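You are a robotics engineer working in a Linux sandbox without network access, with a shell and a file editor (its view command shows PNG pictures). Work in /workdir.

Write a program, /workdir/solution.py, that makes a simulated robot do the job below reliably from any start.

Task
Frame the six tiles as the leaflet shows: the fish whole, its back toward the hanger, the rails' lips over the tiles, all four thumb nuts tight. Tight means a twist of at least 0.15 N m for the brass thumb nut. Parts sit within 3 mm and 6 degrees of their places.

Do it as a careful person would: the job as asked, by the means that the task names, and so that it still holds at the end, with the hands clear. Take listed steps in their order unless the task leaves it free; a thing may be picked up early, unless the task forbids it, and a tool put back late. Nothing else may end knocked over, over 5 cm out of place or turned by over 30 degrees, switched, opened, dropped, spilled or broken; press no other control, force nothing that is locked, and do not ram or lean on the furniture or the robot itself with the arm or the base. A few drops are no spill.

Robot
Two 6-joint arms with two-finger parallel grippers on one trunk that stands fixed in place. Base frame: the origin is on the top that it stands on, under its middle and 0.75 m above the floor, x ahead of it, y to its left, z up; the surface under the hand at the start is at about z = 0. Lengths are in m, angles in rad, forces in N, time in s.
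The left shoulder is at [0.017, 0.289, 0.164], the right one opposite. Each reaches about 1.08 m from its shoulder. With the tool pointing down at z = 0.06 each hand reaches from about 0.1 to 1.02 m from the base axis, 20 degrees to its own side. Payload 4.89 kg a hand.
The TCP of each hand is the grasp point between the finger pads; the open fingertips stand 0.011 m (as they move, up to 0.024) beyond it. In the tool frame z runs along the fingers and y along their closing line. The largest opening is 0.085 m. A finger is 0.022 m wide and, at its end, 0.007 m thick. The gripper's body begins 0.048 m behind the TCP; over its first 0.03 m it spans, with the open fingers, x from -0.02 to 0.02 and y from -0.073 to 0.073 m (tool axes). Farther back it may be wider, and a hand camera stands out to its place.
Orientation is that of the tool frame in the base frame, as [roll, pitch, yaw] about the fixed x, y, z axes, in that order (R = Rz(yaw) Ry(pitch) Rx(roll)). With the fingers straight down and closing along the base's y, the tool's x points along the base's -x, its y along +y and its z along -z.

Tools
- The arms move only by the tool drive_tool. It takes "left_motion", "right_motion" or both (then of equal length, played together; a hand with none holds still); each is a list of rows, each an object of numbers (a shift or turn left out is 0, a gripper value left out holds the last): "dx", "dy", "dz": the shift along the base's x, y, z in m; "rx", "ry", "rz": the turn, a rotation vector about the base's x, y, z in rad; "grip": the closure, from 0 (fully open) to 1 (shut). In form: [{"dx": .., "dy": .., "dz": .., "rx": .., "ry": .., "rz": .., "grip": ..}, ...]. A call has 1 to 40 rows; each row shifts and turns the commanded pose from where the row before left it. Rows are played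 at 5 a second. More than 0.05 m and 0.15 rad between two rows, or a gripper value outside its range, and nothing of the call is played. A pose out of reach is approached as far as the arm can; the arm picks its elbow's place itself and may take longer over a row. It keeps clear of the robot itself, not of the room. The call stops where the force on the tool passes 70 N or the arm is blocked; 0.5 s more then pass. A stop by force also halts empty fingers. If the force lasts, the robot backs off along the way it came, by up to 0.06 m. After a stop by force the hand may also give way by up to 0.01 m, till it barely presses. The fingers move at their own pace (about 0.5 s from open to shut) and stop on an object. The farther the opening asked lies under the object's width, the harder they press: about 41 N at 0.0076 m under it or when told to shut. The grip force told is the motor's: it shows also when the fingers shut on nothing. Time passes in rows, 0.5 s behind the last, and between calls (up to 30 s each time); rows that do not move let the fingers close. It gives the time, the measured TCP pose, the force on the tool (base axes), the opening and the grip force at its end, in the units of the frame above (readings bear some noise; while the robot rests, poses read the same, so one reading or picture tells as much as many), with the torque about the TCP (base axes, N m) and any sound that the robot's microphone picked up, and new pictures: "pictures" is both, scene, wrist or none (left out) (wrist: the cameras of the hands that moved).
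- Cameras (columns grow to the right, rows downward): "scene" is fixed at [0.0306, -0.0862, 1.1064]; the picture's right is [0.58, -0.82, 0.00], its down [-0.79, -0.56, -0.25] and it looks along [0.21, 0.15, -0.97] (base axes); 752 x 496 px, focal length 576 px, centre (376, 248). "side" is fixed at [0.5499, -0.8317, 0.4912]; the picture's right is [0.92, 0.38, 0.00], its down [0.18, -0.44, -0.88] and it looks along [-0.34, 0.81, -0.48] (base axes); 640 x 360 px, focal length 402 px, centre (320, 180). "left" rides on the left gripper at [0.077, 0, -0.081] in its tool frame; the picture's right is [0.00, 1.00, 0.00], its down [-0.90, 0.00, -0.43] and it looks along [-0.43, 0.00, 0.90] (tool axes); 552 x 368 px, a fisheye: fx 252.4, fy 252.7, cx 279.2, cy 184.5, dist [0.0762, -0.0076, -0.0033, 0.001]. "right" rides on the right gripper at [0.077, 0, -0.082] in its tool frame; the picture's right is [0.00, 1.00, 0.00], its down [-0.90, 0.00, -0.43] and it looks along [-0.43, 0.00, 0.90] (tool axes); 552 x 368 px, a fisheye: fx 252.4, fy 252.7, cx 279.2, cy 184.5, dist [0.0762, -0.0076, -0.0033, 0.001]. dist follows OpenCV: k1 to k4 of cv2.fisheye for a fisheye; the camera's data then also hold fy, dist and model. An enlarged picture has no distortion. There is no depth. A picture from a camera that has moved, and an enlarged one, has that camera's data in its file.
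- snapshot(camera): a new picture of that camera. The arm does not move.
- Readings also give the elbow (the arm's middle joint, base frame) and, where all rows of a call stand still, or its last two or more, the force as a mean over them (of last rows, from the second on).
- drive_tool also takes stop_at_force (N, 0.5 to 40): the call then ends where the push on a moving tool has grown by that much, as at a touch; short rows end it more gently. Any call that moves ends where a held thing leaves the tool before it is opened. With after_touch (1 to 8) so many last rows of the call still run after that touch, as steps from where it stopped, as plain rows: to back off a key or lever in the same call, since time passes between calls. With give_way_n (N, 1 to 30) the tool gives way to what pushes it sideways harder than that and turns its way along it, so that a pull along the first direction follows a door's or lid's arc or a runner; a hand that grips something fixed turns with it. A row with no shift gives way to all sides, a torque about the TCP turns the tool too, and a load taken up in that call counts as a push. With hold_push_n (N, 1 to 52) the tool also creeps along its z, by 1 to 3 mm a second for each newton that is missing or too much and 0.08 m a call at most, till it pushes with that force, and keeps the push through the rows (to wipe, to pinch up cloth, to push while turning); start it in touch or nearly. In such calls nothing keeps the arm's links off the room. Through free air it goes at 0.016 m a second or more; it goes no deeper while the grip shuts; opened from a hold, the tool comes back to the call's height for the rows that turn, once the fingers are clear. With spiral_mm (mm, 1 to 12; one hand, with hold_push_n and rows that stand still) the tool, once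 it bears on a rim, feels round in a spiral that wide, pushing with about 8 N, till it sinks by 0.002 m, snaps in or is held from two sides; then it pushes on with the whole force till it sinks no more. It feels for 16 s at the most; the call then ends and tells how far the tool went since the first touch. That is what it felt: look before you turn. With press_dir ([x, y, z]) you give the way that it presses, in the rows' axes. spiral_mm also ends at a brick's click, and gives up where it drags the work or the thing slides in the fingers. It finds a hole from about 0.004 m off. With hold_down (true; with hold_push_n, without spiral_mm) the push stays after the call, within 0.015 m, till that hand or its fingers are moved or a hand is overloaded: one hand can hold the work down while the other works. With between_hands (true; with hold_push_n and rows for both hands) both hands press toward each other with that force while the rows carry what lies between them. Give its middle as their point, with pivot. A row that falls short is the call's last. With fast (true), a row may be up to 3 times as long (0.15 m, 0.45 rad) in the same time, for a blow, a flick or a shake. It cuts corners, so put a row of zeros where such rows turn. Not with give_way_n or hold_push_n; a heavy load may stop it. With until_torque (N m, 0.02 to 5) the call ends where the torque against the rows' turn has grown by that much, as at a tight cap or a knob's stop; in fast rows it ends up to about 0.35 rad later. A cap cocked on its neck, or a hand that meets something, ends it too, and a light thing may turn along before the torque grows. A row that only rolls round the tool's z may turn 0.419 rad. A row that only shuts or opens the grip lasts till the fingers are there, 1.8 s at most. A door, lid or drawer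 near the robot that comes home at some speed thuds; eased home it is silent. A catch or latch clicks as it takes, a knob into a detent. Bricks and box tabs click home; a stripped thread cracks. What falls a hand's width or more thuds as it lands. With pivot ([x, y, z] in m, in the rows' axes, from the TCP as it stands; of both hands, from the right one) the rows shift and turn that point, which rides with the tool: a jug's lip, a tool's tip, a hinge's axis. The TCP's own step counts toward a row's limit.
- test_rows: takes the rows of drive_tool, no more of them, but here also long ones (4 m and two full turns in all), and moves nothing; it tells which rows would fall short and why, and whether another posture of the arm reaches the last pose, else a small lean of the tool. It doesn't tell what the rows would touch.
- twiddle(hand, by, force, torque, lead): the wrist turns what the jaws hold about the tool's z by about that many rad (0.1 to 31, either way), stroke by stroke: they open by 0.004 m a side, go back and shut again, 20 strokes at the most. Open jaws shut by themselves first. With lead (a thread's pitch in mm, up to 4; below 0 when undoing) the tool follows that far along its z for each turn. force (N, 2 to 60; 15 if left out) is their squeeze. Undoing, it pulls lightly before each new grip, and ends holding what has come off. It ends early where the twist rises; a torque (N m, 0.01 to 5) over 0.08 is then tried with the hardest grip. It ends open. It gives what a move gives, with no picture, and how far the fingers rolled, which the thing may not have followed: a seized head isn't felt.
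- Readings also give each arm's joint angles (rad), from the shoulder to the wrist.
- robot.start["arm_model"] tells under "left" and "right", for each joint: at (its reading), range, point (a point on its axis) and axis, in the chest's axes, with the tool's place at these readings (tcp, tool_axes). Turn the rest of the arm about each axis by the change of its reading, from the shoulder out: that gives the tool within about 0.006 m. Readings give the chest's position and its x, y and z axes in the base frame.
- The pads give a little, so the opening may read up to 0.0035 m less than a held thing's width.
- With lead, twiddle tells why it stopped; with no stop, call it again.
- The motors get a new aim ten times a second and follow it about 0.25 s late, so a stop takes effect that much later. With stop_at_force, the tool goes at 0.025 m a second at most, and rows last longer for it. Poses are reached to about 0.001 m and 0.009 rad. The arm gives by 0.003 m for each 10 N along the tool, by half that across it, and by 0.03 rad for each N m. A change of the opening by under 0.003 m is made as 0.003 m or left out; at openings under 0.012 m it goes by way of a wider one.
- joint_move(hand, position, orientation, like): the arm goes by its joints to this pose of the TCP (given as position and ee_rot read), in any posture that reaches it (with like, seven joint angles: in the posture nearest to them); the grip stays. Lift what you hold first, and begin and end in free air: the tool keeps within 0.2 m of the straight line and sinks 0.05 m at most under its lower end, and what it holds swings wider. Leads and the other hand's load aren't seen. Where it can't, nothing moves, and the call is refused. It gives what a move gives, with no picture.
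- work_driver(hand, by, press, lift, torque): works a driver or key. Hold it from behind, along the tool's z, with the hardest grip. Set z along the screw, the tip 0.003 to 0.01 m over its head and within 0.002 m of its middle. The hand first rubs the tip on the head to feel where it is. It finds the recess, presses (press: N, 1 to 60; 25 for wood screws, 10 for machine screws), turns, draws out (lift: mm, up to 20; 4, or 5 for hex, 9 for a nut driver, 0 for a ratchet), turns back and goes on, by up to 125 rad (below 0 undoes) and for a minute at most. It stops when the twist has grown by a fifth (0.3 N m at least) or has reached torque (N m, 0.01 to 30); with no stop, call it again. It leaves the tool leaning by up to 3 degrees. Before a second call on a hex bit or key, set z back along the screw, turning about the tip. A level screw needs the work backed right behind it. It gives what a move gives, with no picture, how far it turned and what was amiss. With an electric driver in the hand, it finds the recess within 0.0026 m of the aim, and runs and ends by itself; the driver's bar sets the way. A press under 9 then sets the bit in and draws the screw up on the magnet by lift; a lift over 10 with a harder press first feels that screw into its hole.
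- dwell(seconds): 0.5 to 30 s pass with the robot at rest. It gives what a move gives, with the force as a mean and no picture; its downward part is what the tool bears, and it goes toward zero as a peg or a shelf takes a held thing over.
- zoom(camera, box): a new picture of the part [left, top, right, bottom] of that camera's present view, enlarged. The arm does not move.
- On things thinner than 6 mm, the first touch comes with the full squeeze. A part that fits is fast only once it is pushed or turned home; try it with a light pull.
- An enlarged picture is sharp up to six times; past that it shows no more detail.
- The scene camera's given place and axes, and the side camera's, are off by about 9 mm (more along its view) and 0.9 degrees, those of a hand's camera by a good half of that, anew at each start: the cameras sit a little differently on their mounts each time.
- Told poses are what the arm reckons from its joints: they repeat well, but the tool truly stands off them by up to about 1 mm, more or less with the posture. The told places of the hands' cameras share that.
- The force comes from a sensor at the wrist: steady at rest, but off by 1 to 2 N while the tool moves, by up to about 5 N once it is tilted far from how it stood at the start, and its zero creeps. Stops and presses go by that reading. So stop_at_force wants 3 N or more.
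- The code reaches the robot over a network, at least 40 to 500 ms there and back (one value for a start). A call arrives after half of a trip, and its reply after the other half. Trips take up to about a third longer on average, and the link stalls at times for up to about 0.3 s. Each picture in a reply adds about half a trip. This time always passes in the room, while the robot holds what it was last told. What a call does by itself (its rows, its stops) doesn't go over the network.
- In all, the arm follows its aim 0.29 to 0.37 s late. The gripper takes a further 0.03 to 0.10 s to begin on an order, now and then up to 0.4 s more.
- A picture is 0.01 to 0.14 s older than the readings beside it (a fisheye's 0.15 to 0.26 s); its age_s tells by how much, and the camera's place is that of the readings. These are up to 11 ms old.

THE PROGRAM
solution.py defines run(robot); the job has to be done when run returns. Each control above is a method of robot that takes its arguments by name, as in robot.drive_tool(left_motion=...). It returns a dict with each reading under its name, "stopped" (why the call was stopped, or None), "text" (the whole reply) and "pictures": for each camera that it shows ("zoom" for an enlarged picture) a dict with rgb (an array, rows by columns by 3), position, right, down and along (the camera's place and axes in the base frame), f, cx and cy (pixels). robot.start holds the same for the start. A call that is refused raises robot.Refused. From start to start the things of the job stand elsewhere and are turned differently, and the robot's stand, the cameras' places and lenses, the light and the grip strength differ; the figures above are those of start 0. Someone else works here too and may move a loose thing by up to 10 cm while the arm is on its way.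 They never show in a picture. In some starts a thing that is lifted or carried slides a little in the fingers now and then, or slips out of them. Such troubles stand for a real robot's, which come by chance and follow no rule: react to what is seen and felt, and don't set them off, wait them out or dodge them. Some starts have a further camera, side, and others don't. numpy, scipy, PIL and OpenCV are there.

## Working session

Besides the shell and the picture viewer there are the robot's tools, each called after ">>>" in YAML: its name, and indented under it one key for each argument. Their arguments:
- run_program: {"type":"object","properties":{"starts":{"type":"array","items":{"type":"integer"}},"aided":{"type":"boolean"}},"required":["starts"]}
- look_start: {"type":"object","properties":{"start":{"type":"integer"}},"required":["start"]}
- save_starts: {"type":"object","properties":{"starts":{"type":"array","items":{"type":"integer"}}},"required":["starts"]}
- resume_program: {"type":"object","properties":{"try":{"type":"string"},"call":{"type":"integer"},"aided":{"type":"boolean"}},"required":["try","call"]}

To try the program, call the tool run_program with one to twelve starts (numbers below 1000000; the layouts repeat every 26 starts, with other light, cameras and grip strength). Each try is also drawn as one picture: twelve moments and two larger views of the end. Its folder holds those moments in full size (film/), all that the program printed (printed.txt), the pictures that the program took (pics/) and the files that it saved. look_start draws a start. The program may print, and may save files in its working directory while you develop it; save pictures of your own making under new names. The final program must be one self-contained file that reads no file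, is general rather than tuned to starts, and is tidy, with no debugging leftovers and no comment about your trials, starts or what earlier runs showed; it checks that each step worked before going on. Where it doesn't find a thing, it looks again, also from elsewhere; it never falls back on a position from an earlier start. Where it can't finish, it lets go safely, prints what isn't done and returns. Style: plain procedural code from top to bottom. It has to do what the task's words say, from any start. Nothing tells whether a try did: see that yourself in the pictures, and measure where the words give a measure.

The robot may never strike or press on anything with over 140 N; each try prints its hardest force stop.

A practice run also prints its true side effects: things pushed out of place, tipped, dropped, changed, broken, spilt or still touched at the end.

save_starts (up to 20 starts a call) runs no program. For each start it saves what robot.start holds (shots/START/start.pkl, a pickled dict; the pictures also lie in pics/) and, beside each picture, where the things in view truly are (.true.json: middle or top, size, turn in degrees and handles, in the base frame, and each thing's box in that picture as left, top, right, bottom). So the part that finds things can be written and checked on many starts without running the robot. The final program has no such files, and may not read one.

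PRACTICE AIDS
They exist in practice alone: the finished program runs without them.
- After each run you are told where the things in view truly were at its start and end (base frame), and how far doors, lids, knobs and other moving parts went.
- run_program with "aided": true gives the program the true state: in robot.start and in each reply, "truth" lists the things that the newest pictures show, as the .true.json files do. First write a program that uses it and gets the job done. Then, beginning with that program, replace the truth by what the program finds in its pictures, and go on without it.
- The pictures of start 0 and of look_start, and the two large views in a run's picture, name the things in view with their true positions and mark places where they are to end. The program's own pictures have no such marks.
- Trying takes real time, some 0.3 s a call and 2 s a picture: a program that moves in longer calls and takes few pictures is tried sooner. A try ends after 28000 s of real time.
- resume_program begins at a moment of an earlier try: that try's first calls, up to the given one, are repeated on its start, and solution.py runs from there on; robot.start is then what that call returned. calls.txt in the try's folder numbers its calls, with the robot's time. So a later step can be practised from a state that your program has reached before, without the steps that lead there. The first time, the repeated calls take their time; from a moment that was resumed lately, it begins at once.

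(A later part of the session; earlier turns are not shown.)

View /workdir/tmp/m0.png

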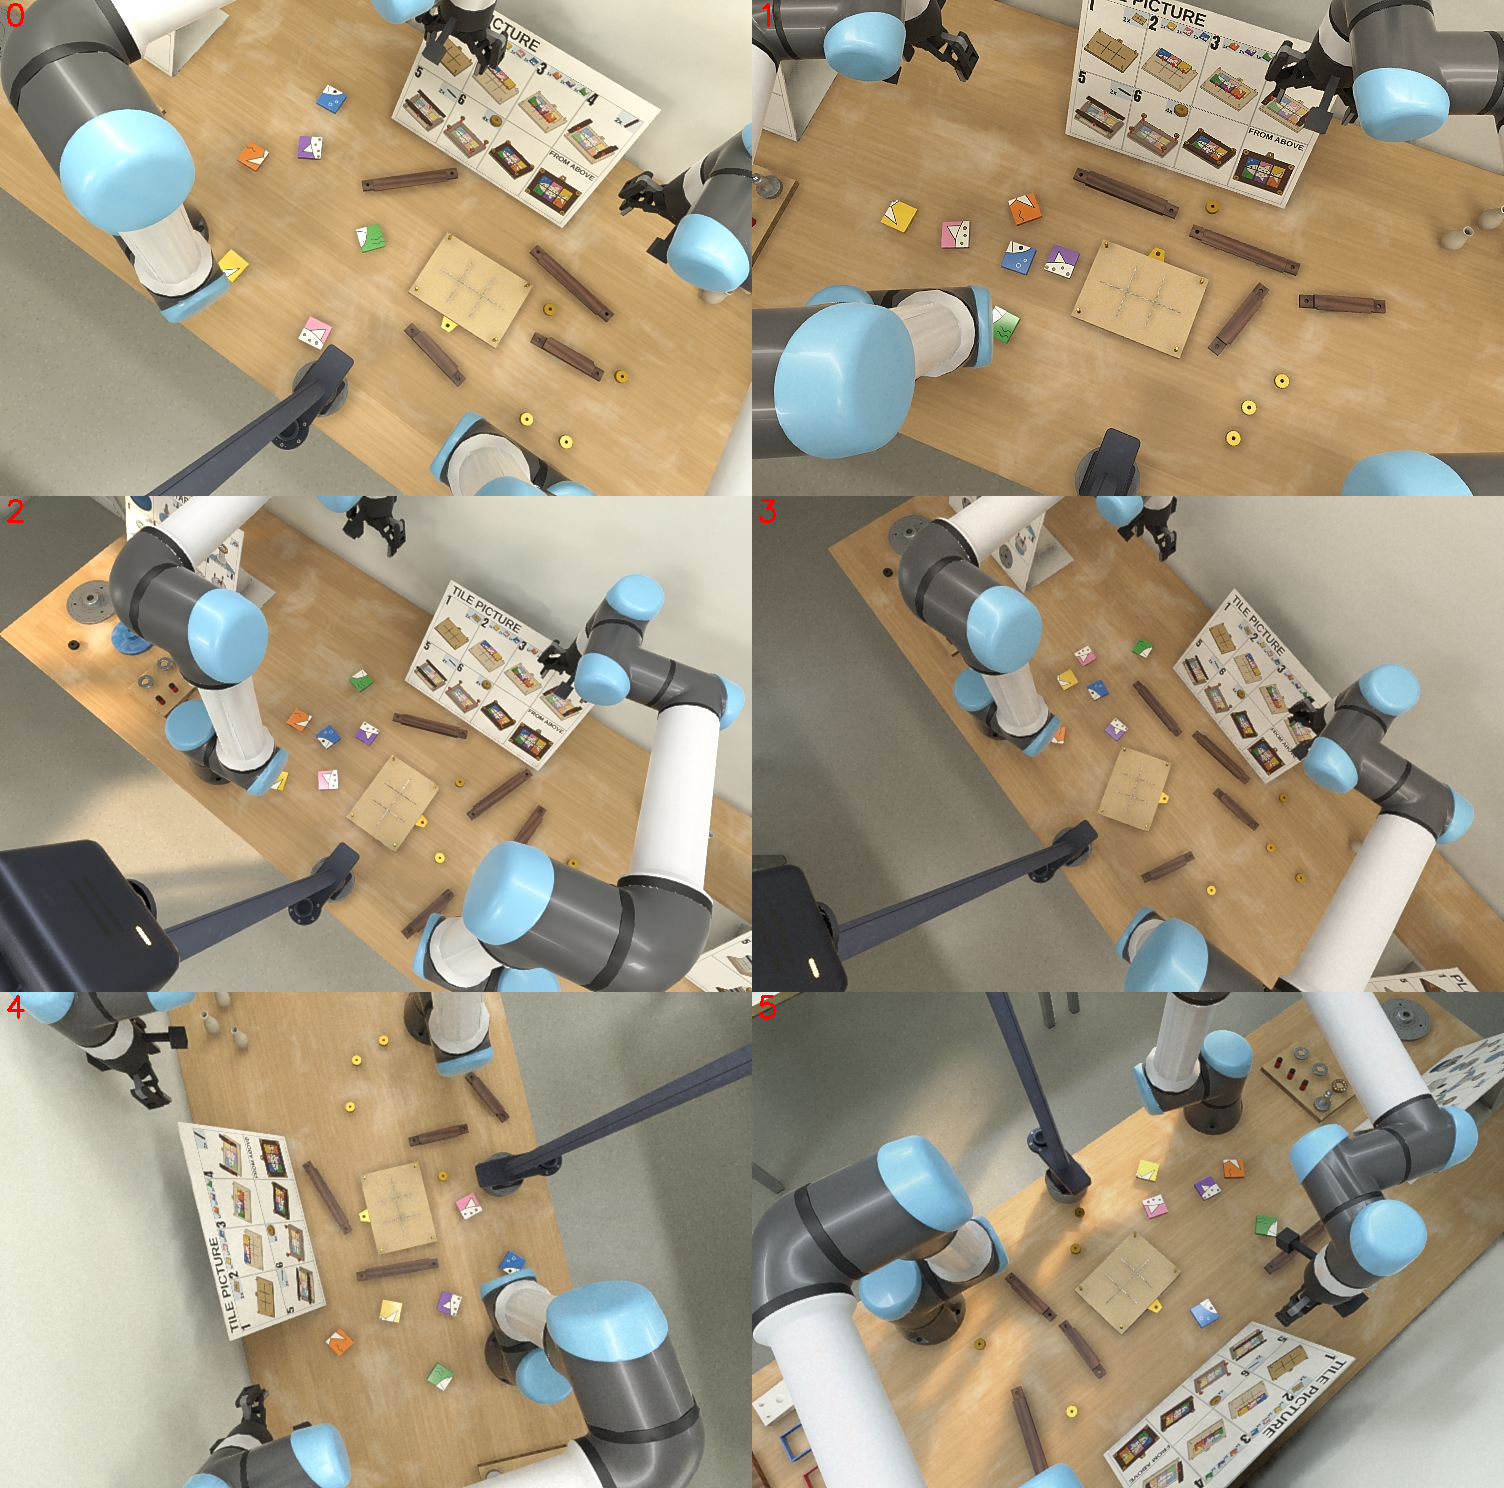

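View /workdir/tmp/m6.png

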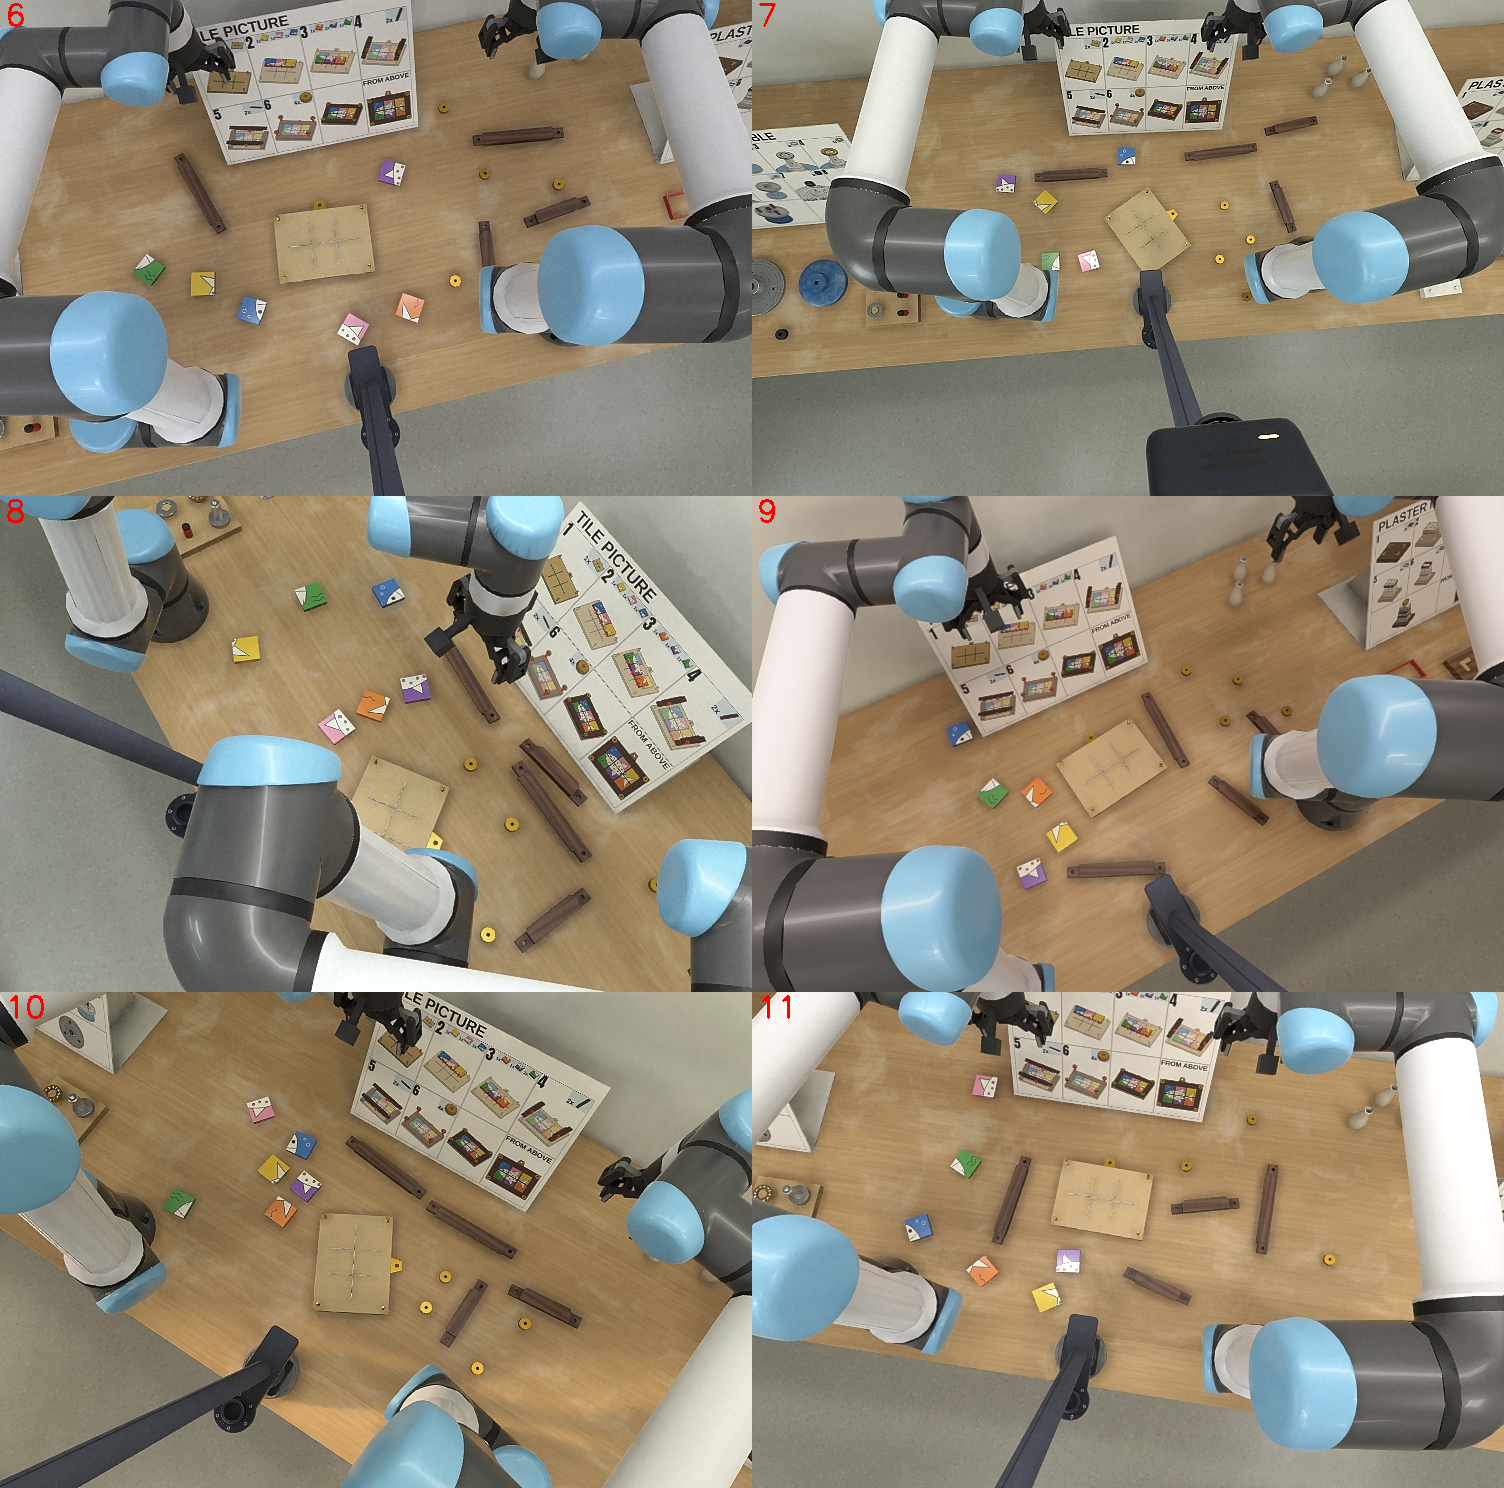

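View /workdir/tmp/m12.png

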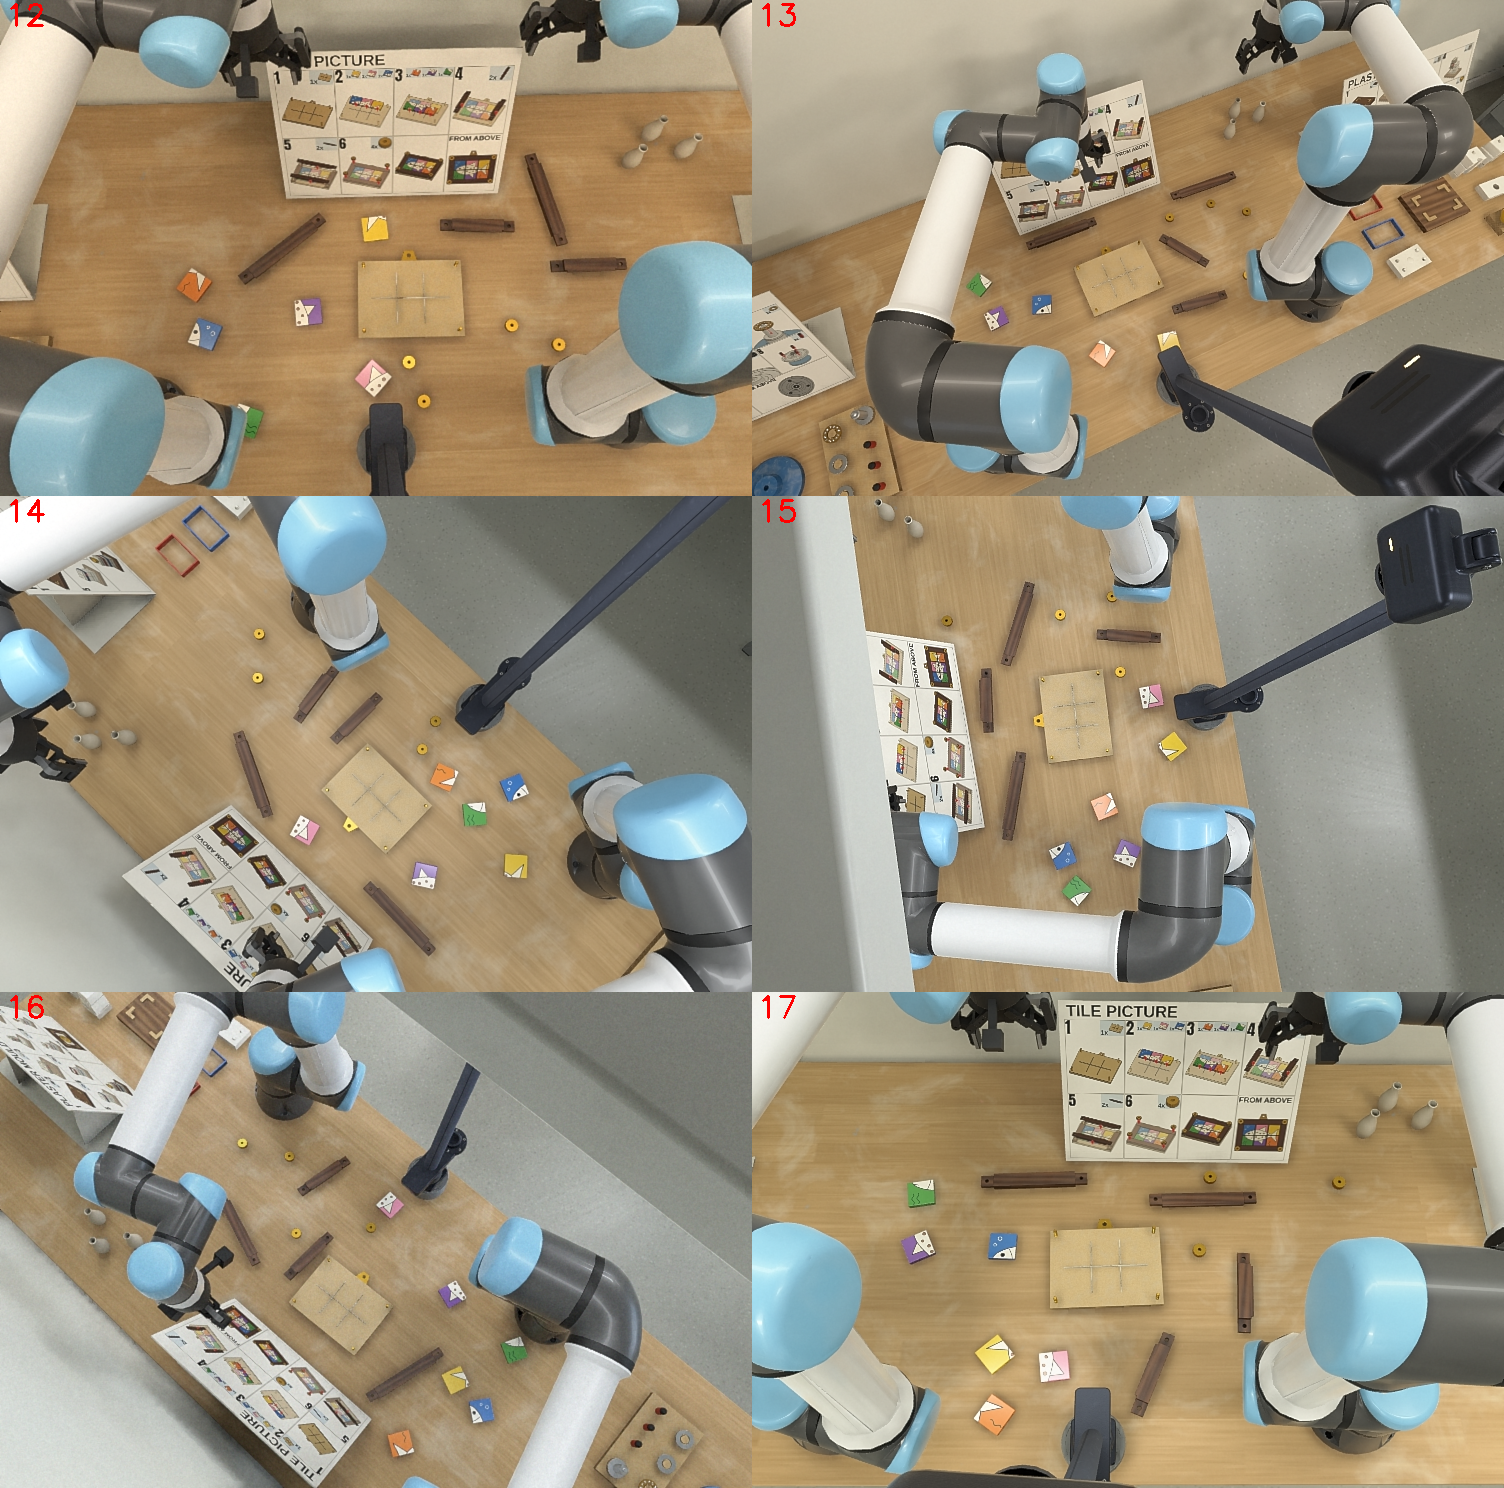

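View /workdir/tmp/m18.png

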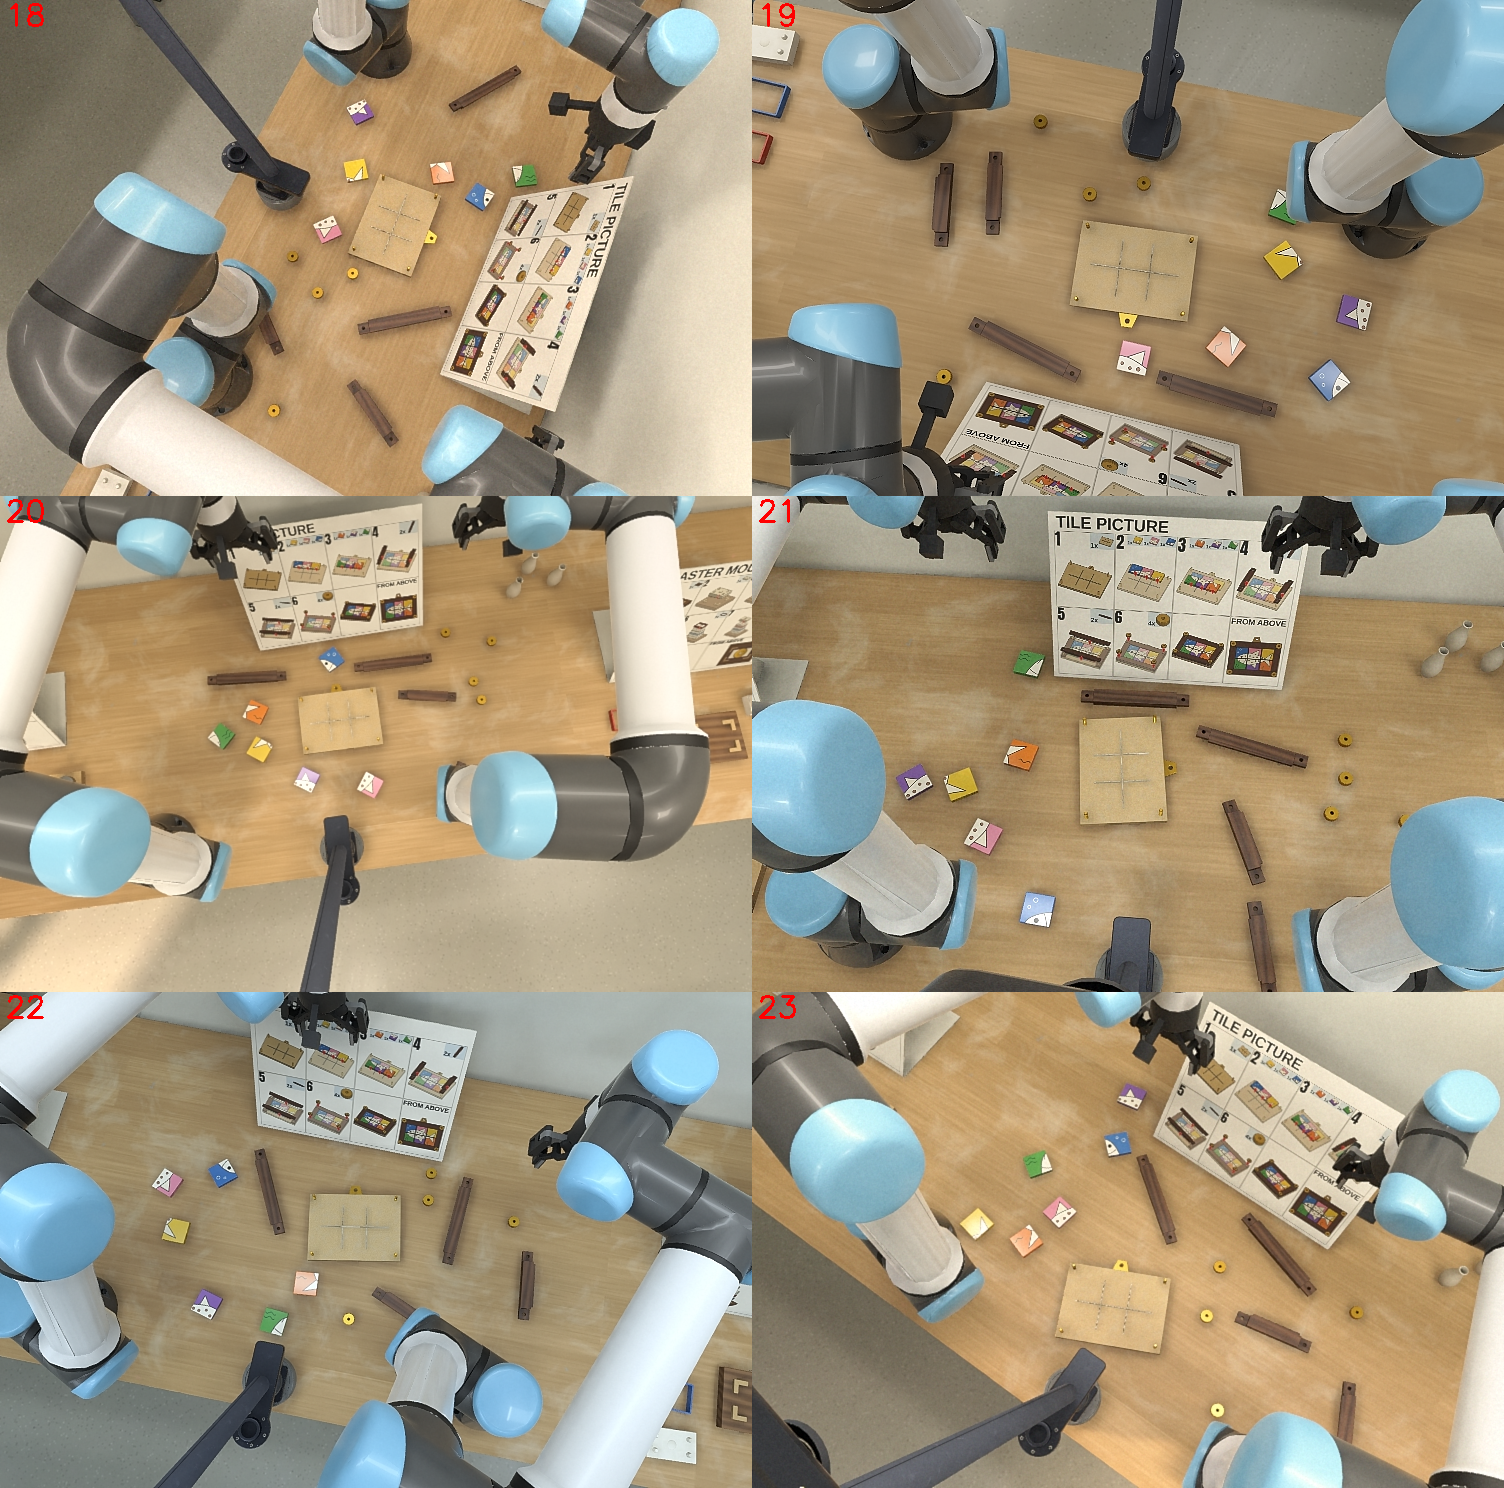

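```bash
cd /workdir; cat > solution.py <<'E'
import cv2, numpy as np
def run(robot):
    def z(cam, box, name):
        r = robot.zoom(camera=cam, box=box)
        p = r['pictures']['zoom']
        print(name, {k:(v if k!='rgb' else v.shape) for k,v in p.items()}, r['text'])
        cv2.imwrite(name+'.png', p['rgb'][...,::-1])
    z('scene',[300,0,430,90],'l1')
    z('scene',[420,0,560,90],'l2')
    z('scene',[300,90,430,175],'l3')
    z('scene',[420,90,550,175],'l4')
    z('scene',[290,215,420,325],'board')
    z('scene',[140,180,280,280],'tiles')
    z('scene',[385,170,515,260],'rail')
    print(robot.start['truth'] if 'truth' in robot.start else None)
E
python3 - <<'E'
import json
import numpy as np
for i in range(26):
    T={}
    import glob
    t=json.load(open(f'/workdir/shots/{i}/pics/000_scene.true.json'))['things']
    print(i,' '.join(f"{x['name'][:2]}({x['centre'][0]:.2f},{x['centre'][1]:.2f})" for x in t))
E
```

```text
0 pi(0.31,-0.12) bl(0.49,0.34) pi(0.08,0.07) ye(0.09,0.28) gr(0.29,0.10) pu(0.38,0.31) or(0.29,0.40) sh(0.18,-0.14) lo(0.43,0.10) sh(0.32,-0.34) lo(0.44,-0.28) br(0.38,-0.27) br(0.18,-0.34) br(0.18,-0.42) br(0.34,-0.45) ti(0.63,0.01)
1 pi(0.30,0.06) bl(0.28,0.28) pi(0.28,0.40) ye(0.27,0.51) gr(0.16,0.26) pu(0.30,0.21) or(0.37,0.31) sh(0.32,-0.11) lo(0.46,0.15) sh(0.41,-0.27) lo(0.43,-0.08) br(0.24,-0.21) br(0.13,-0.16) br(0.49,-0.00) br(0.18,-0.17) ti(0.63,0.09)
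2 pi(0.23,-0.01) bl(0.27,0.24) pi(0.18,0.16) ye(0.10,0.27) gr(0.45,0.27) pu(0.34,0.16) or(0.26,0.33) sh(0.07,-0.22) lo(0.45,0.05) sh(0.38,-0.30) lo(0.41,-0.19) br(0.29,-0.37) br(0.19,-0.17) br(0.37,-0.10) br(0.37,-0.42) ti(0.62,-0.03)
3 pi(0.23,0.01) bl(0.32,0.31) pi(0.35,0.41) ye(0.27,0.39) gr(0.50,0.33) pu(0.29,0.18) or(0.15,0.28) sh(0.40,-0.19) lo(0.42,0.16) sh(0.16,-0.20) lo(0.46,-0.06) br(0.41,-0.43) br(0.21,-0.31) br(0.52,-0.25) br(0.40,-0.32) ti(0.62,0.01)
4 pi(0.27,0.02) bl(0.02,0.21) pi(0.09,0.05) ye(0.33,0.26) gr(0.25,0.43) pu(0.19,0.27) or(0.46,0.30) sh(-0.01,-0.19) lo(0.29,0.16) sh(0.12,-0.13) lo(0.41,-0.04) br(0.13,-0.03) br(0.20,-0.38) br(0.27,-0.35) br(0.31,-0.24) un(0.53,-0.46)
5 pi(0.29,-0.04) bl(0.45,0.04) pi(0.18,0.12) ye(0.09,0.17) gr(0.38,0.30) pu(0.22,0.26) or(0.22,0.34) sh(0.34,-0.21) lo(0.46,0.32) sh(0.17,-0.23) lo(0.41,-0.40) br(0.15,-0.09) br(0.19,-0.38) br(0.08,-0.02) br(0.42,-0.30) ti(0.62,-0.09)
6 pi(0.32,0.03) bl(0.20,0.20) pi(0.12,0.01) ye(0.28,0.29) gr(0.33,0.39) pu(0.42,-0.14) or(0.14,-0.11) sh(0.26,-0.46) lo(0.47,0.26) sh(0.20,-0.29) lo(0.44,-0.43) br(0.32,-0.48) br(0.54,-0.29) br(0.38,-0.34) br(0.17,-0.21) ti(0.61,-0.02)
7 pi(0.19,-0.01) bl(0.40,0.03) pi(0.12,0.16) ye(0.29,0.26) gr(0.13,0.26) pu(0.35,0.36) or(0.05,0.28) sh(0.44,-0.43) lo(0.36,0.19) sh(0.22,-0.37) lo(0.38,-0.22) br(-0.01,-0.25) br(0.09,-0.19) br(0.24,-0.22) br(0.14,-0.28) ti(0.56,-0.03)
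8 pi(0.20,-0.16) bl(0.43,0.23) pi(0.20,0.04) ye(0.14,0.26) gr(0.30,0.30) pu(0.36,0.03) or(0.28,0.04) sh(0.48,-0.23) lo(0.46,0.00) sh(0.33,-0.42) lo(0.43,-0.28) br(0.51,-0.47) br(0.23,-0.39) br(0.37,-0.14) br(0.36,-0.27) ti(0.62,-0.13)
9 pi(0.35,-0.04) bl(0.57,0.23) pi(0.19,0.33) ye(0.25,0.12) gr(0.40,0.21) pu(0.21,0.20) or(0.36,0.13) sh(0.14,-0.24) lo(0.14,0.05) sh(0.23,-0.39) lo(0.36,-0.18) br(0.47,-0.30) br(0.27,-0.45) br(0.39,-0.40) br(0.31,-0.31) ti(0.63,-0.03)
10 pi(0.26,-0.03) bl(0.41,0.21) pi(0.43,0.33) ye(0.33,0.23) gr(0.17,0.35) pu(0.34,0.15) or(0.27,0.16) sh(0.28,-0.25) lo(0.46,0.04) sh(0.38,-0.38) lo(0.43,-0.18) br(0.32,-0.18) br(0.21,-0.32) br(0.33,-0.36) br(0.25,-0.18) ti(0.62,-0.04)
11 pi(0.34,0.01) bl(0.20,0.38) pi(0.54,0.31) ye(0.10,0.09) gr(0.36,0.32) pu(0.18,0.06) or(0.14,0.23) sh(0.35,-0.21) lo(0.29,0.20) sh(0.16,-0.13) lo(0.36,-0.34) br(0.27,-0.48) br(0.42,-0.15) br(0.55,-0.28) br(0.07,-0.31) ti(0.63,0.03)
12 pi(0.28,-0.06) bl(0.21,0.33) pi(0.12,0.02) ye(0.40,0.01) gr(0.05,0.24) pu(0.24,0.14) or(0.30,0.35) sh(0.32,-0.40) lo(0.37,0.18) sh(0.40,-0.19) lo(0.46,-0.33) br(0.21,-0.24) br(0.08,-0.07) br(0.15,-0.05) br(0.17,-0.32) ti(0.57,-0.03)
13 pi(0.32,0.02) bl(0.32,0.23) pi(0.21,0.38) ye(0.10,-0.03) gr(0.43,0.36) pu(0.33,0.34) or(0.14,0.14) sh(0.30,-0.17) lo(0.48,0.11) sh(0.16,-0.14) lo(0.46,-0.31) br(0.40,-0.30) br(0.34,-0.38) br(0.41,-0.18) br(0.17,-0.29) un(0.64,-0.51)
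14 pi(0.31,-0.03) bl(0.07,0.17) pi(0.46,-0.09) ye(0.20,0.29) gr(0.18,0.15) pu(0.35,0.16) or(0.16,0.05) sh(0.20,-0.18) lo(0.45,0.18) sh(0.23,-0.29) lo(0.45,-0.26) br(0.15,-0.03) br(0.29,-0.40) br(0.22,-0.47) br(0.09,-0.05) ti(0.62,-0.03)
15 pi(0.30,-0.03) bl(0.36,0.27) pi(0.11,-0.05) ye(0.09,0.07) gr(0.35,0.35) pu(0.23,0.29) or(0.26,0.18) sh(0.48,-0.10) lo(0.45,0.12) sh(0.14,-0.19) lo(0.38,-0.26) br(0.54,-0.29) br(0.29,-0.26) br(0.16,-0.29) br(0.17,-0.11) ti(0.63,-0.03)
16 pi(0.35,0.05) bl(0.33,0.45) pi(0.11,-0.02) ye(0.32,0.36) gr(0.18,0.42) pu(0.18,0.23) or(0.51,0.36) sh(0.33,-0.08) lo(0.39,0.27) sh(0.16,-0.19) lo(0.39,-0.25) br(0.18,-0.29) br(0.31,-0.14) br(0.18,-0.02) br(0.23,-0.40) ti(0.61,0.07)
17 pi(0.31,-0.01) bl(0.34,0.17) pi(0.13,0.07) ye(0.15,0.17) gr(0.45,0.33) pu(0.34,0.32) or(0.05,0.16) sh(0.12,-0.09) lo(0.47,0.12) sh(0.26,-0.26) lo(0.43,-0.19) br(0.33,-0.18) br(0.12,-0.27) br(0.47,-0.45) br(0.48,-0.21) ti(0.61,-0.15)
18 pi(0.28,0.03) bl(0.41,0.16) pi(0.14,-0.04) ye(0.13,0.11) gr(0.49,0.25) pu(0.08,0.25) or(0.32,0.18) sh(0.10,-0.28) lo(0.33,0.42) sh(0.38,-0.35) lo(0.36,-0.16) br(0.20,-0.43) br(0.18,-0.18) br(0.09,-0.13) br(0.23,-0.11) ti(0.57,-0.02)
19 pi(0.25,0.02) bl(0.35,0.37) pi(0.38,0.05) ye(0.17,0.26) gr(0.08,0.25) pu(0.23,0.39) or(0.33,0.19) sh(0.16,-0.24) lo(0.41,0.19) sh(0.20,-0.32) lo(0.41,-0.13) br(0.48,-0.24) br(0.09,0.01) br(0.02,-0.19) br(0.13,-0.08) ti(0.57,0.03)
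20 pi(0.32,-0.03) bl(0.47,-0.03) pi(0.14,-0.08) ye(0.26,0.17) gr(0.30,0.27) pu(0.17,0.07) or(0.35,0.18) sh(0.34,-0.25) lo(0.45,0.19) sh(0.10,-0.27) lo(0.43,-0.18) br(0.31,-0.39) br(0.50,-0.32) br(0.46,-0.44) br(0.36,-0.37) ti(0.62,-0.06)
21 pi(0.34,0.03) bl(0.09,0.15) pi(0.21,0.26) ye(0.29,0.31) gr(0.55,0.23) pu(0.29,0.40) or(0.36,0.22) sh(0.23,-0.17) lo(0.48,0.03) sh(0.06,-0.20) lo(0.40,-0.18) br(0.29,-0.32) br(0.35,-0.34) br(0.28,-0.44) br(0.42,-0.35) ti(0.62,-0.03)
22 pi(0.35,-0.10) bl(0.41,0.21) pi(0.36,0.32) ye(0.26,0.27) gr(0.11,0.02) pu(0.12,0.17) or(0.20,-0.03) sh(0.19,-0.24) lo(0.38,0.10) sh(0.29,-0.48) lo(0.40,-0.32) br(0.15,-0.13) br(0.49,-0.24) br(0.42,-0.44) br(0.43,-0.25) ti(0.62,-0.05)
23 pi(0.18,0.04) bl(0.46,0.22) pi(0.27,0.23) ye(0.16,0.35) gr(0.33,0.33) pu(0.57,0.26) or(0.19,0.25) sh(0.31,-0.24) lo(0.41,0.09) sh(0.24,-0.42) lo(0.44,-0.17) br(0.26,-0.12) br(0.42,-0.35) br(0.35,-0.09) br(0.13,-0.23) ti(0.61,-0.04)
24 pi(0.24,0.06) bl(0.21,0.53) pi(0.24,0.43) ye(0.41,0.31) gr(0.33,0.27) pu(0.23,0.30) or(0.33,0.49) sh(0.29,-0.08) lo(0.44,-0.06) sh(0.37,-0.30) lo(0.19,-0.28) br(0.24,-0.37) br(0.30,-0.14) br(0.32,-0.21) br(0.38,-0.17) ti(0.58,0.04)
25 pi(0.23,0.05) bl(0.06,0.12) pi(0.35,0.50) ye(0.34,0.22) gr(0.55,0.33) pu(0.24,0.35) or(0.46,0.37) sh(0.38,-0.10) lo(0.44,0.16) sh(0.13,-0.22) lo(0.32,-0.15) br(0.34,-0.32) br(0.42,-0.30) br(0.28,-0.23) br(0.35,-0.25) ti(0.60,0.01)
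```

>>> run_program:
  starts: [17]
  aided: true

```text
start 17: the program ran to its end; ended at 1 s after 7 calls; force stops 0; side effects: none; picture: runs/003_start17/film.png
truly, at the start (base frame, m): picture backboard middle [0.312, -0.015, 0.019], turned -88.0 degrees; blue picture tile middle [0.342, 0.17, 0.005], turned -92.0 degrees; pink picture tile middle [0.126, 0.069, 0.005], turned -173.0 degrees; yellow picture tile middle [0.146, 0.169, 0.005], turned 41.0 degrees; green picture tile middle [0.446, 0.327, 0.005], turned -80.0 degrees; purple picture tile middle [0.34, 0.32, 0.005], turned -154.0 degrees; orange picture tile middle [0.048, 0.163, 0.005], turned -34.0 degrees; short frame rail middle [0.115, -0.094, 0.008], turned -23.0 degrees; long frame rail middle [0.474, 0.119, 0.008], turned -88.0 degrees; short frame rail middle [0.257, -0.259, 0.008], turned 177.0 degrees; long frame rail middle [0.432, -0.193, 0.008], turned 92.0 degrees; brass thumb nut middle [0.333, -0.182, 0.007], turned -151.0 degrees; brass thumb nut middle [0.118, -0.27, 0.007], turned 179.0 degrees; brass thumb nut middle [0.469, -0.448, 0.007], turned 45.0 degrees; brass thumb nut middle [0.48, -0.208, 0.007], turned -73.0 degrees; tile picture leaflet middle [0.611, -0.149, 0.133], turned -91.0 degrees
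truly, at the end (base frame, m): picture backboard middle [0.312, -0.015, 0.019], turned -88.0 degrees; blue picture tile middle [0.342, 0.17, 0.005], turned -92.0 degrees; pink picture tile middle [0.126, 0.069, 0.005], turned -173.0 degrees; yellow picture tile middle [0.146, 0.169, 0.005], turned 41.0 degrees; green picture tile middle [0.446, 0.327, 0.005], turned -80.0 degrees; purple picture tile middle [0.34, 0.32, 0.005], turned -154.0 degrees; orange picture tile middle [0.048, 0.163, 0.005], turned -34.0 degrees; short frame rail middle [0.115, -0.094, 0.008], turned -23.0 degrees; long frame rail middle [0.474, 0.119, 0.008], turned -88.0 degrees; short frame rail middle [0.257, -0.259, 0.008], turned 177.0 degrees; long frame rail middle [0.432, -0.193, 0.008], turned 92.0 degrees; brass thumb nut middle [0.333, -0.182, 0.007], turned -151.0 degrees; brass thumb nut middle [0.118, -0.27, 0.007], turned 179.0 degrees; brass thumb nut middle [0.469, -0.448, 0.007], turned 45.0 degrees; brass thumb nut middle [0.48, -0.208, 0.007], turned -73.0 degrees; tile picture leaflet middle [0.611, -0.149, 0.133], turned -91.0 degrees
0e-04, -9.253e-01]), 'f': 3710.3, 'cx': -31.8, 'cy': 429.9, 'age_s': 0.044, 'rgb': (496, 752, 3)} 5.51 times; it has an f, cx and cy of its own
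[{'name': 'picture backboard', 'centre': [0.312, -0.015, 0.019], 'size': [0.196, 0.167, 0.037], 'yaw': -88.0, 'tilt': 0, 'foot_top_z': [0.0, 0.037]}, {'name': 'blue picture tile', 'centre': [0.342, 0.17, 0.005], 'size': [0.048, 0.048, 0.01], 'yaw': -92.0, 'tilt': 0, 'foot_top_z': [0.0, 0.01]}, {'name': 'pink picture tile', 'centre': [0.126, 0.069, 0.005], 'size': [0.048, 0.048, 0.01], 'yaw': -173.0, 'tilt': 0, 'foot_top_z': [0.0, 0.01]}, {'name': 'yellow picture tile', 'centre': [0.146, 0.169, 0.005], 'size': [0.048, 0.048, 0.01], 'yaw': 41.0, 'tilt': 0, 'foot_top_z': [0.0, 0.01]}, {'name': 'green picture tile', 'centre': [0.446, 0.327, 0.005], 'size': [0.048, 0.048, 0.01], 'yaw': -80.0, 'tilt': 0, 'foot_top_z': [0.0, 0.01]}, {'name': 'purple picture tile', 'centre': [0.34, 0.32, 0.005], 'size': [0.048, 0.048, 0.01], 'yaw': -154.0, 'tilt': 0, 'foot_top_z': [0.0, 0.01]}, {'name': 'orange picture tile', 'centre': [0.048, 0.163, 0.005], 'size': [0.048, 0.048, 0.01], 'yaw': -34.0, 'tilt': 0, 'foot_top_z': [0.0, 0.01]}, {'name': 'short frame rail', 'centre': [0.115, -0.094, 0.008], 'size': [0.145, 0.026, 0.015], 'yaw': -23.0, 'tilt': 0, 'foot_top_z': [0.0, 0.015]}, {'name': 'long frame rail', 'centre': [0.474, 0.119, 0.008], 'size': [0.196, 0.026, 0.015], 'yaw': -88.0, 'tilt': 0, 'foot_top_z': [0.0, 0.015]}, {'name': 'short frame rail', 'centre': [0.257, -0.259, 0.008], 'size': [0.145, 0.026, 0.015], 'yaw': 177.0, 'tilt': 0, 'foot_top_z': [0.0, 0.015]}, {'name': 'long frame rail', 'centre': [0.432, -0.193, 0.008], 'size': [0.196, 0.026, 0.015], 'yaw': 92.0, 'tilt': 0, 'foot_top_z': [0.0, 0.015]}, {'name': 'brass thumb nut', 'centre': [0.333, -0.182, 0.007], 'size': [0.024, 0.024, 0.014], 'yaw': -151.0, 'tilt': 0, 'foot_top_z': [0.0, 0.014]}, {'name': 'brass thumb nut', 'centre':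 [0.118, -0.27, 0.007], 'size': [0.024, 0.024, 0.014], 'yaw': 179.0, 'tilt': 0, 'foot_top_z': [0.0, 0.014]}, {'name': 'brass thumb nut', 'centre': [0.469, -0.448, 0.007], 'size': [0.024, 0.024, 0.014], 'yaw': 45.0, 'tilt': 0, 'foot_top_z': [0.0, 0.014]}, {'name': 'brass thumb nut', 'centre': [0.48, -0.208, 0.007], 'size': [0.024, 0.024, 0.014], 'yaw': -73.0, 'tilt': 0, 'foot_top_z': [0.0, 0.014]}, {'name': 'tile picture leaflet', 'centre': [0.611, -0.149, 0.133], 'size': [0.42, 0.193, 0.265], 'yaw': -91.0, 'tilt': 0, 'foot_top_z': [0.0, 0.265]}]
```

```bash
cd /workdir/runs/003_start17; ls -R . | head -60; cat calls.txt; cut -c1-400 printed.txt | head; python3 -c "
import cv2,numpy as np,glob
f=lambda n: cv2.imread(glob.glob('**/'+n+'.png',recursive=True)[0])
ims=[f(n) for n in ['l1','l2','l3','l4']]
print([i.shape for i in ims])
cv2.imwrite('/workdir/tmp/a.png',np.vstack([np.hstack(ims[:2]),np.hstack(ims[2:])]))
ims=[f(n) for n in ['board','tiles','rail','rail']]
cv2.imwrite('/workdir/tmp/b.png',np.vstack([np.hstack(ims[:2]),np.hstack(ims[2:])]))
"
```

```text
.:
board.png
calls.txt
film
film.png
l1.png
l2.png
l3.png
l4.png
pics
printed.txt
rail.png
solution.py
tiles.png

./film:
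00_0s.png
01_0s.png
02_0s.png
03_0s.png
04_0s.png
05_0s.png
06_1s.png
07_1s.png
08_1s.png
09_1s.png
10_1s.png
11_1s.png

./pics:
000_left.json
000_left.png
000_right.json
000_right.png
000_scene.json
000_scene.png
000_side.json
000_side.png
001_zoom.json
001_zoom.png
002_zoom.json
002_zoom.png
003_zoom.json
003_zoom.png
004_zoom.json
004_zoom.png
005_zoom.json
005_zoom.png
006_zoom.json
006_zoom.png
007_zoom.json
007_zoom.png
1 0.1 s zoom
2 0.2 s zoom
3 0.3 s zoom
4 0.4 s zoom
5 0.5 s zoom
6 0.6 s zoom
7 0.7 s zoom
l1 {'position': array([-0.1024, -0.0453,  1.122 ]), 'right': array([-0.0013, -1.    ,  0.    ]), 'down': array([-0.9253,  0.0012, -0.3792]), 'along': array([ 3.792e-01, -5.000e-04, -9.253e-01]), 'f': 3710.3, 'cx': 436.6, 'cy': 1366.8, 'age_s': 0.04, 'rgb': (496, 752, 3)} 5.51 times; it has an f, cx and cy of its own
l2 {'position': array([-0.1024, -0.0453,  1.122 ]), 'right': array([-0.0013, -1.    ,  0.    ]), 'down': array([-0.9253,  0.0012, -0.3792]), 'along': array([ 3.792e-01, -5.000e-04, -9.253e-01]), 'f': 3616.2, 'cx': -236.3, 'cy': 1332.1, 'age_s': 0.026, 'rgb': (496, 752, 3)} 5.37 times; it has an f, cx and cy of its own
l3 {'position': array([-0.1024, -0.0453,  1.122 ]), 'right': array([-0.0013, -1.    ,  0.    ]), 'down': array([-0.9253,  0.0012, -0.3792]), 'along': array([ 3.792e-01, -5.000e-04, -9.253e-01]), 'f': 3894.4, 'cx': 439.6, 'cy': 916.1, 'age_s': 0.027, 'rgb': (496, 752, 3)} 5.78 times; it has an f, cx and cy of its own
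l4 {'position': array([-0.1024, -0.0453,  1.122 ]), 'right': array([-0.0013, -1.    ,  0.    ]), 'down': array([-0.9253,  0.0012, -0.3792]), 'along': array([ 3.792e-01, -5.000e-04, -9.253e-01]), 'f': 3894.4, 'cx': -254.5, 'cy': 916.1, 'age_s': 0.014, 'rgb': (496, 752, 3)} 5.78 times; it has an f, cx and cy of its own
board {'position': array([-0.1024, -0.0453,  1.122 ]), 'right': array([-0.0013, -1.    ,  0.    ]), 'down': array([-0.9253,  0.0012, -0.3792]), 'along': array([ 3.792e-01, -5.000e-04, -9.253e-01]), 'f': 3035.7, 'cx': 470.7, 'cy': 148.8, 'age_s': 0.034, 'rgb': (496, 752, 3)} 4.51 times; it has an f, cx and cy of its own
tiles {'position': array([-0.1024, -0.0453,  1.122 ]), 'right': array([-0.0013, -1.    ,  0.    ]), 'down': array([-0.9253,  0.0012, -0.3792]), 'along': array([ 3.792e-01, -5.000e-04, -9.253e-01]), 'f': 3339.3, 'cx': 1199.4, 'cy': 337.3, 'age_s': 0.044, 'rgb': (496, 752, 3)} 4.96 times; it has an f, cx and cy of its own
rail {'position': array([-0.1024, -0.0453,  1.122 ]), 'right': array([-0.0013, -1.    ,  0.    ]), 'down': array([-0.9253,  0.0012, -0.3792]), 'along': array([ 3.792e-01, -5.000e-04, -9.253e-01]), 'f': 3710.3, 'cx': -31.8, 'cy': 429.9, 'age_s': 0.044, 'rgb': (496, 752, 3)} 5.51 times; it has an f, cx and cy of its own
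[{'name': 'picture backboard', 'centre': [0.312, -0.015, 0.019], 'size': [0.196, 0.167, 0.037], 'yaw': -88.0, 'tilt': 0, 'foot_top_z': [0.0, 0.037]}, {'name': 'blue picture tile', 'centre': [0.342, 0.17, 0.005], 'size': [0.048, 0.048, 0.01], 'yaw': -92.0, 'tilt': 0, 'foot_top_z': [0.0, 0.01]}, {'name': 'pink picture tile', 'centre': [0.126, 0.069, 0.005], 'size': [0.048, 0.048, 0.01], 'yaw': -173.
[(496, 752, 3), (496, 752, 3), (496, 752, 3), (496, 752, 3)]
```

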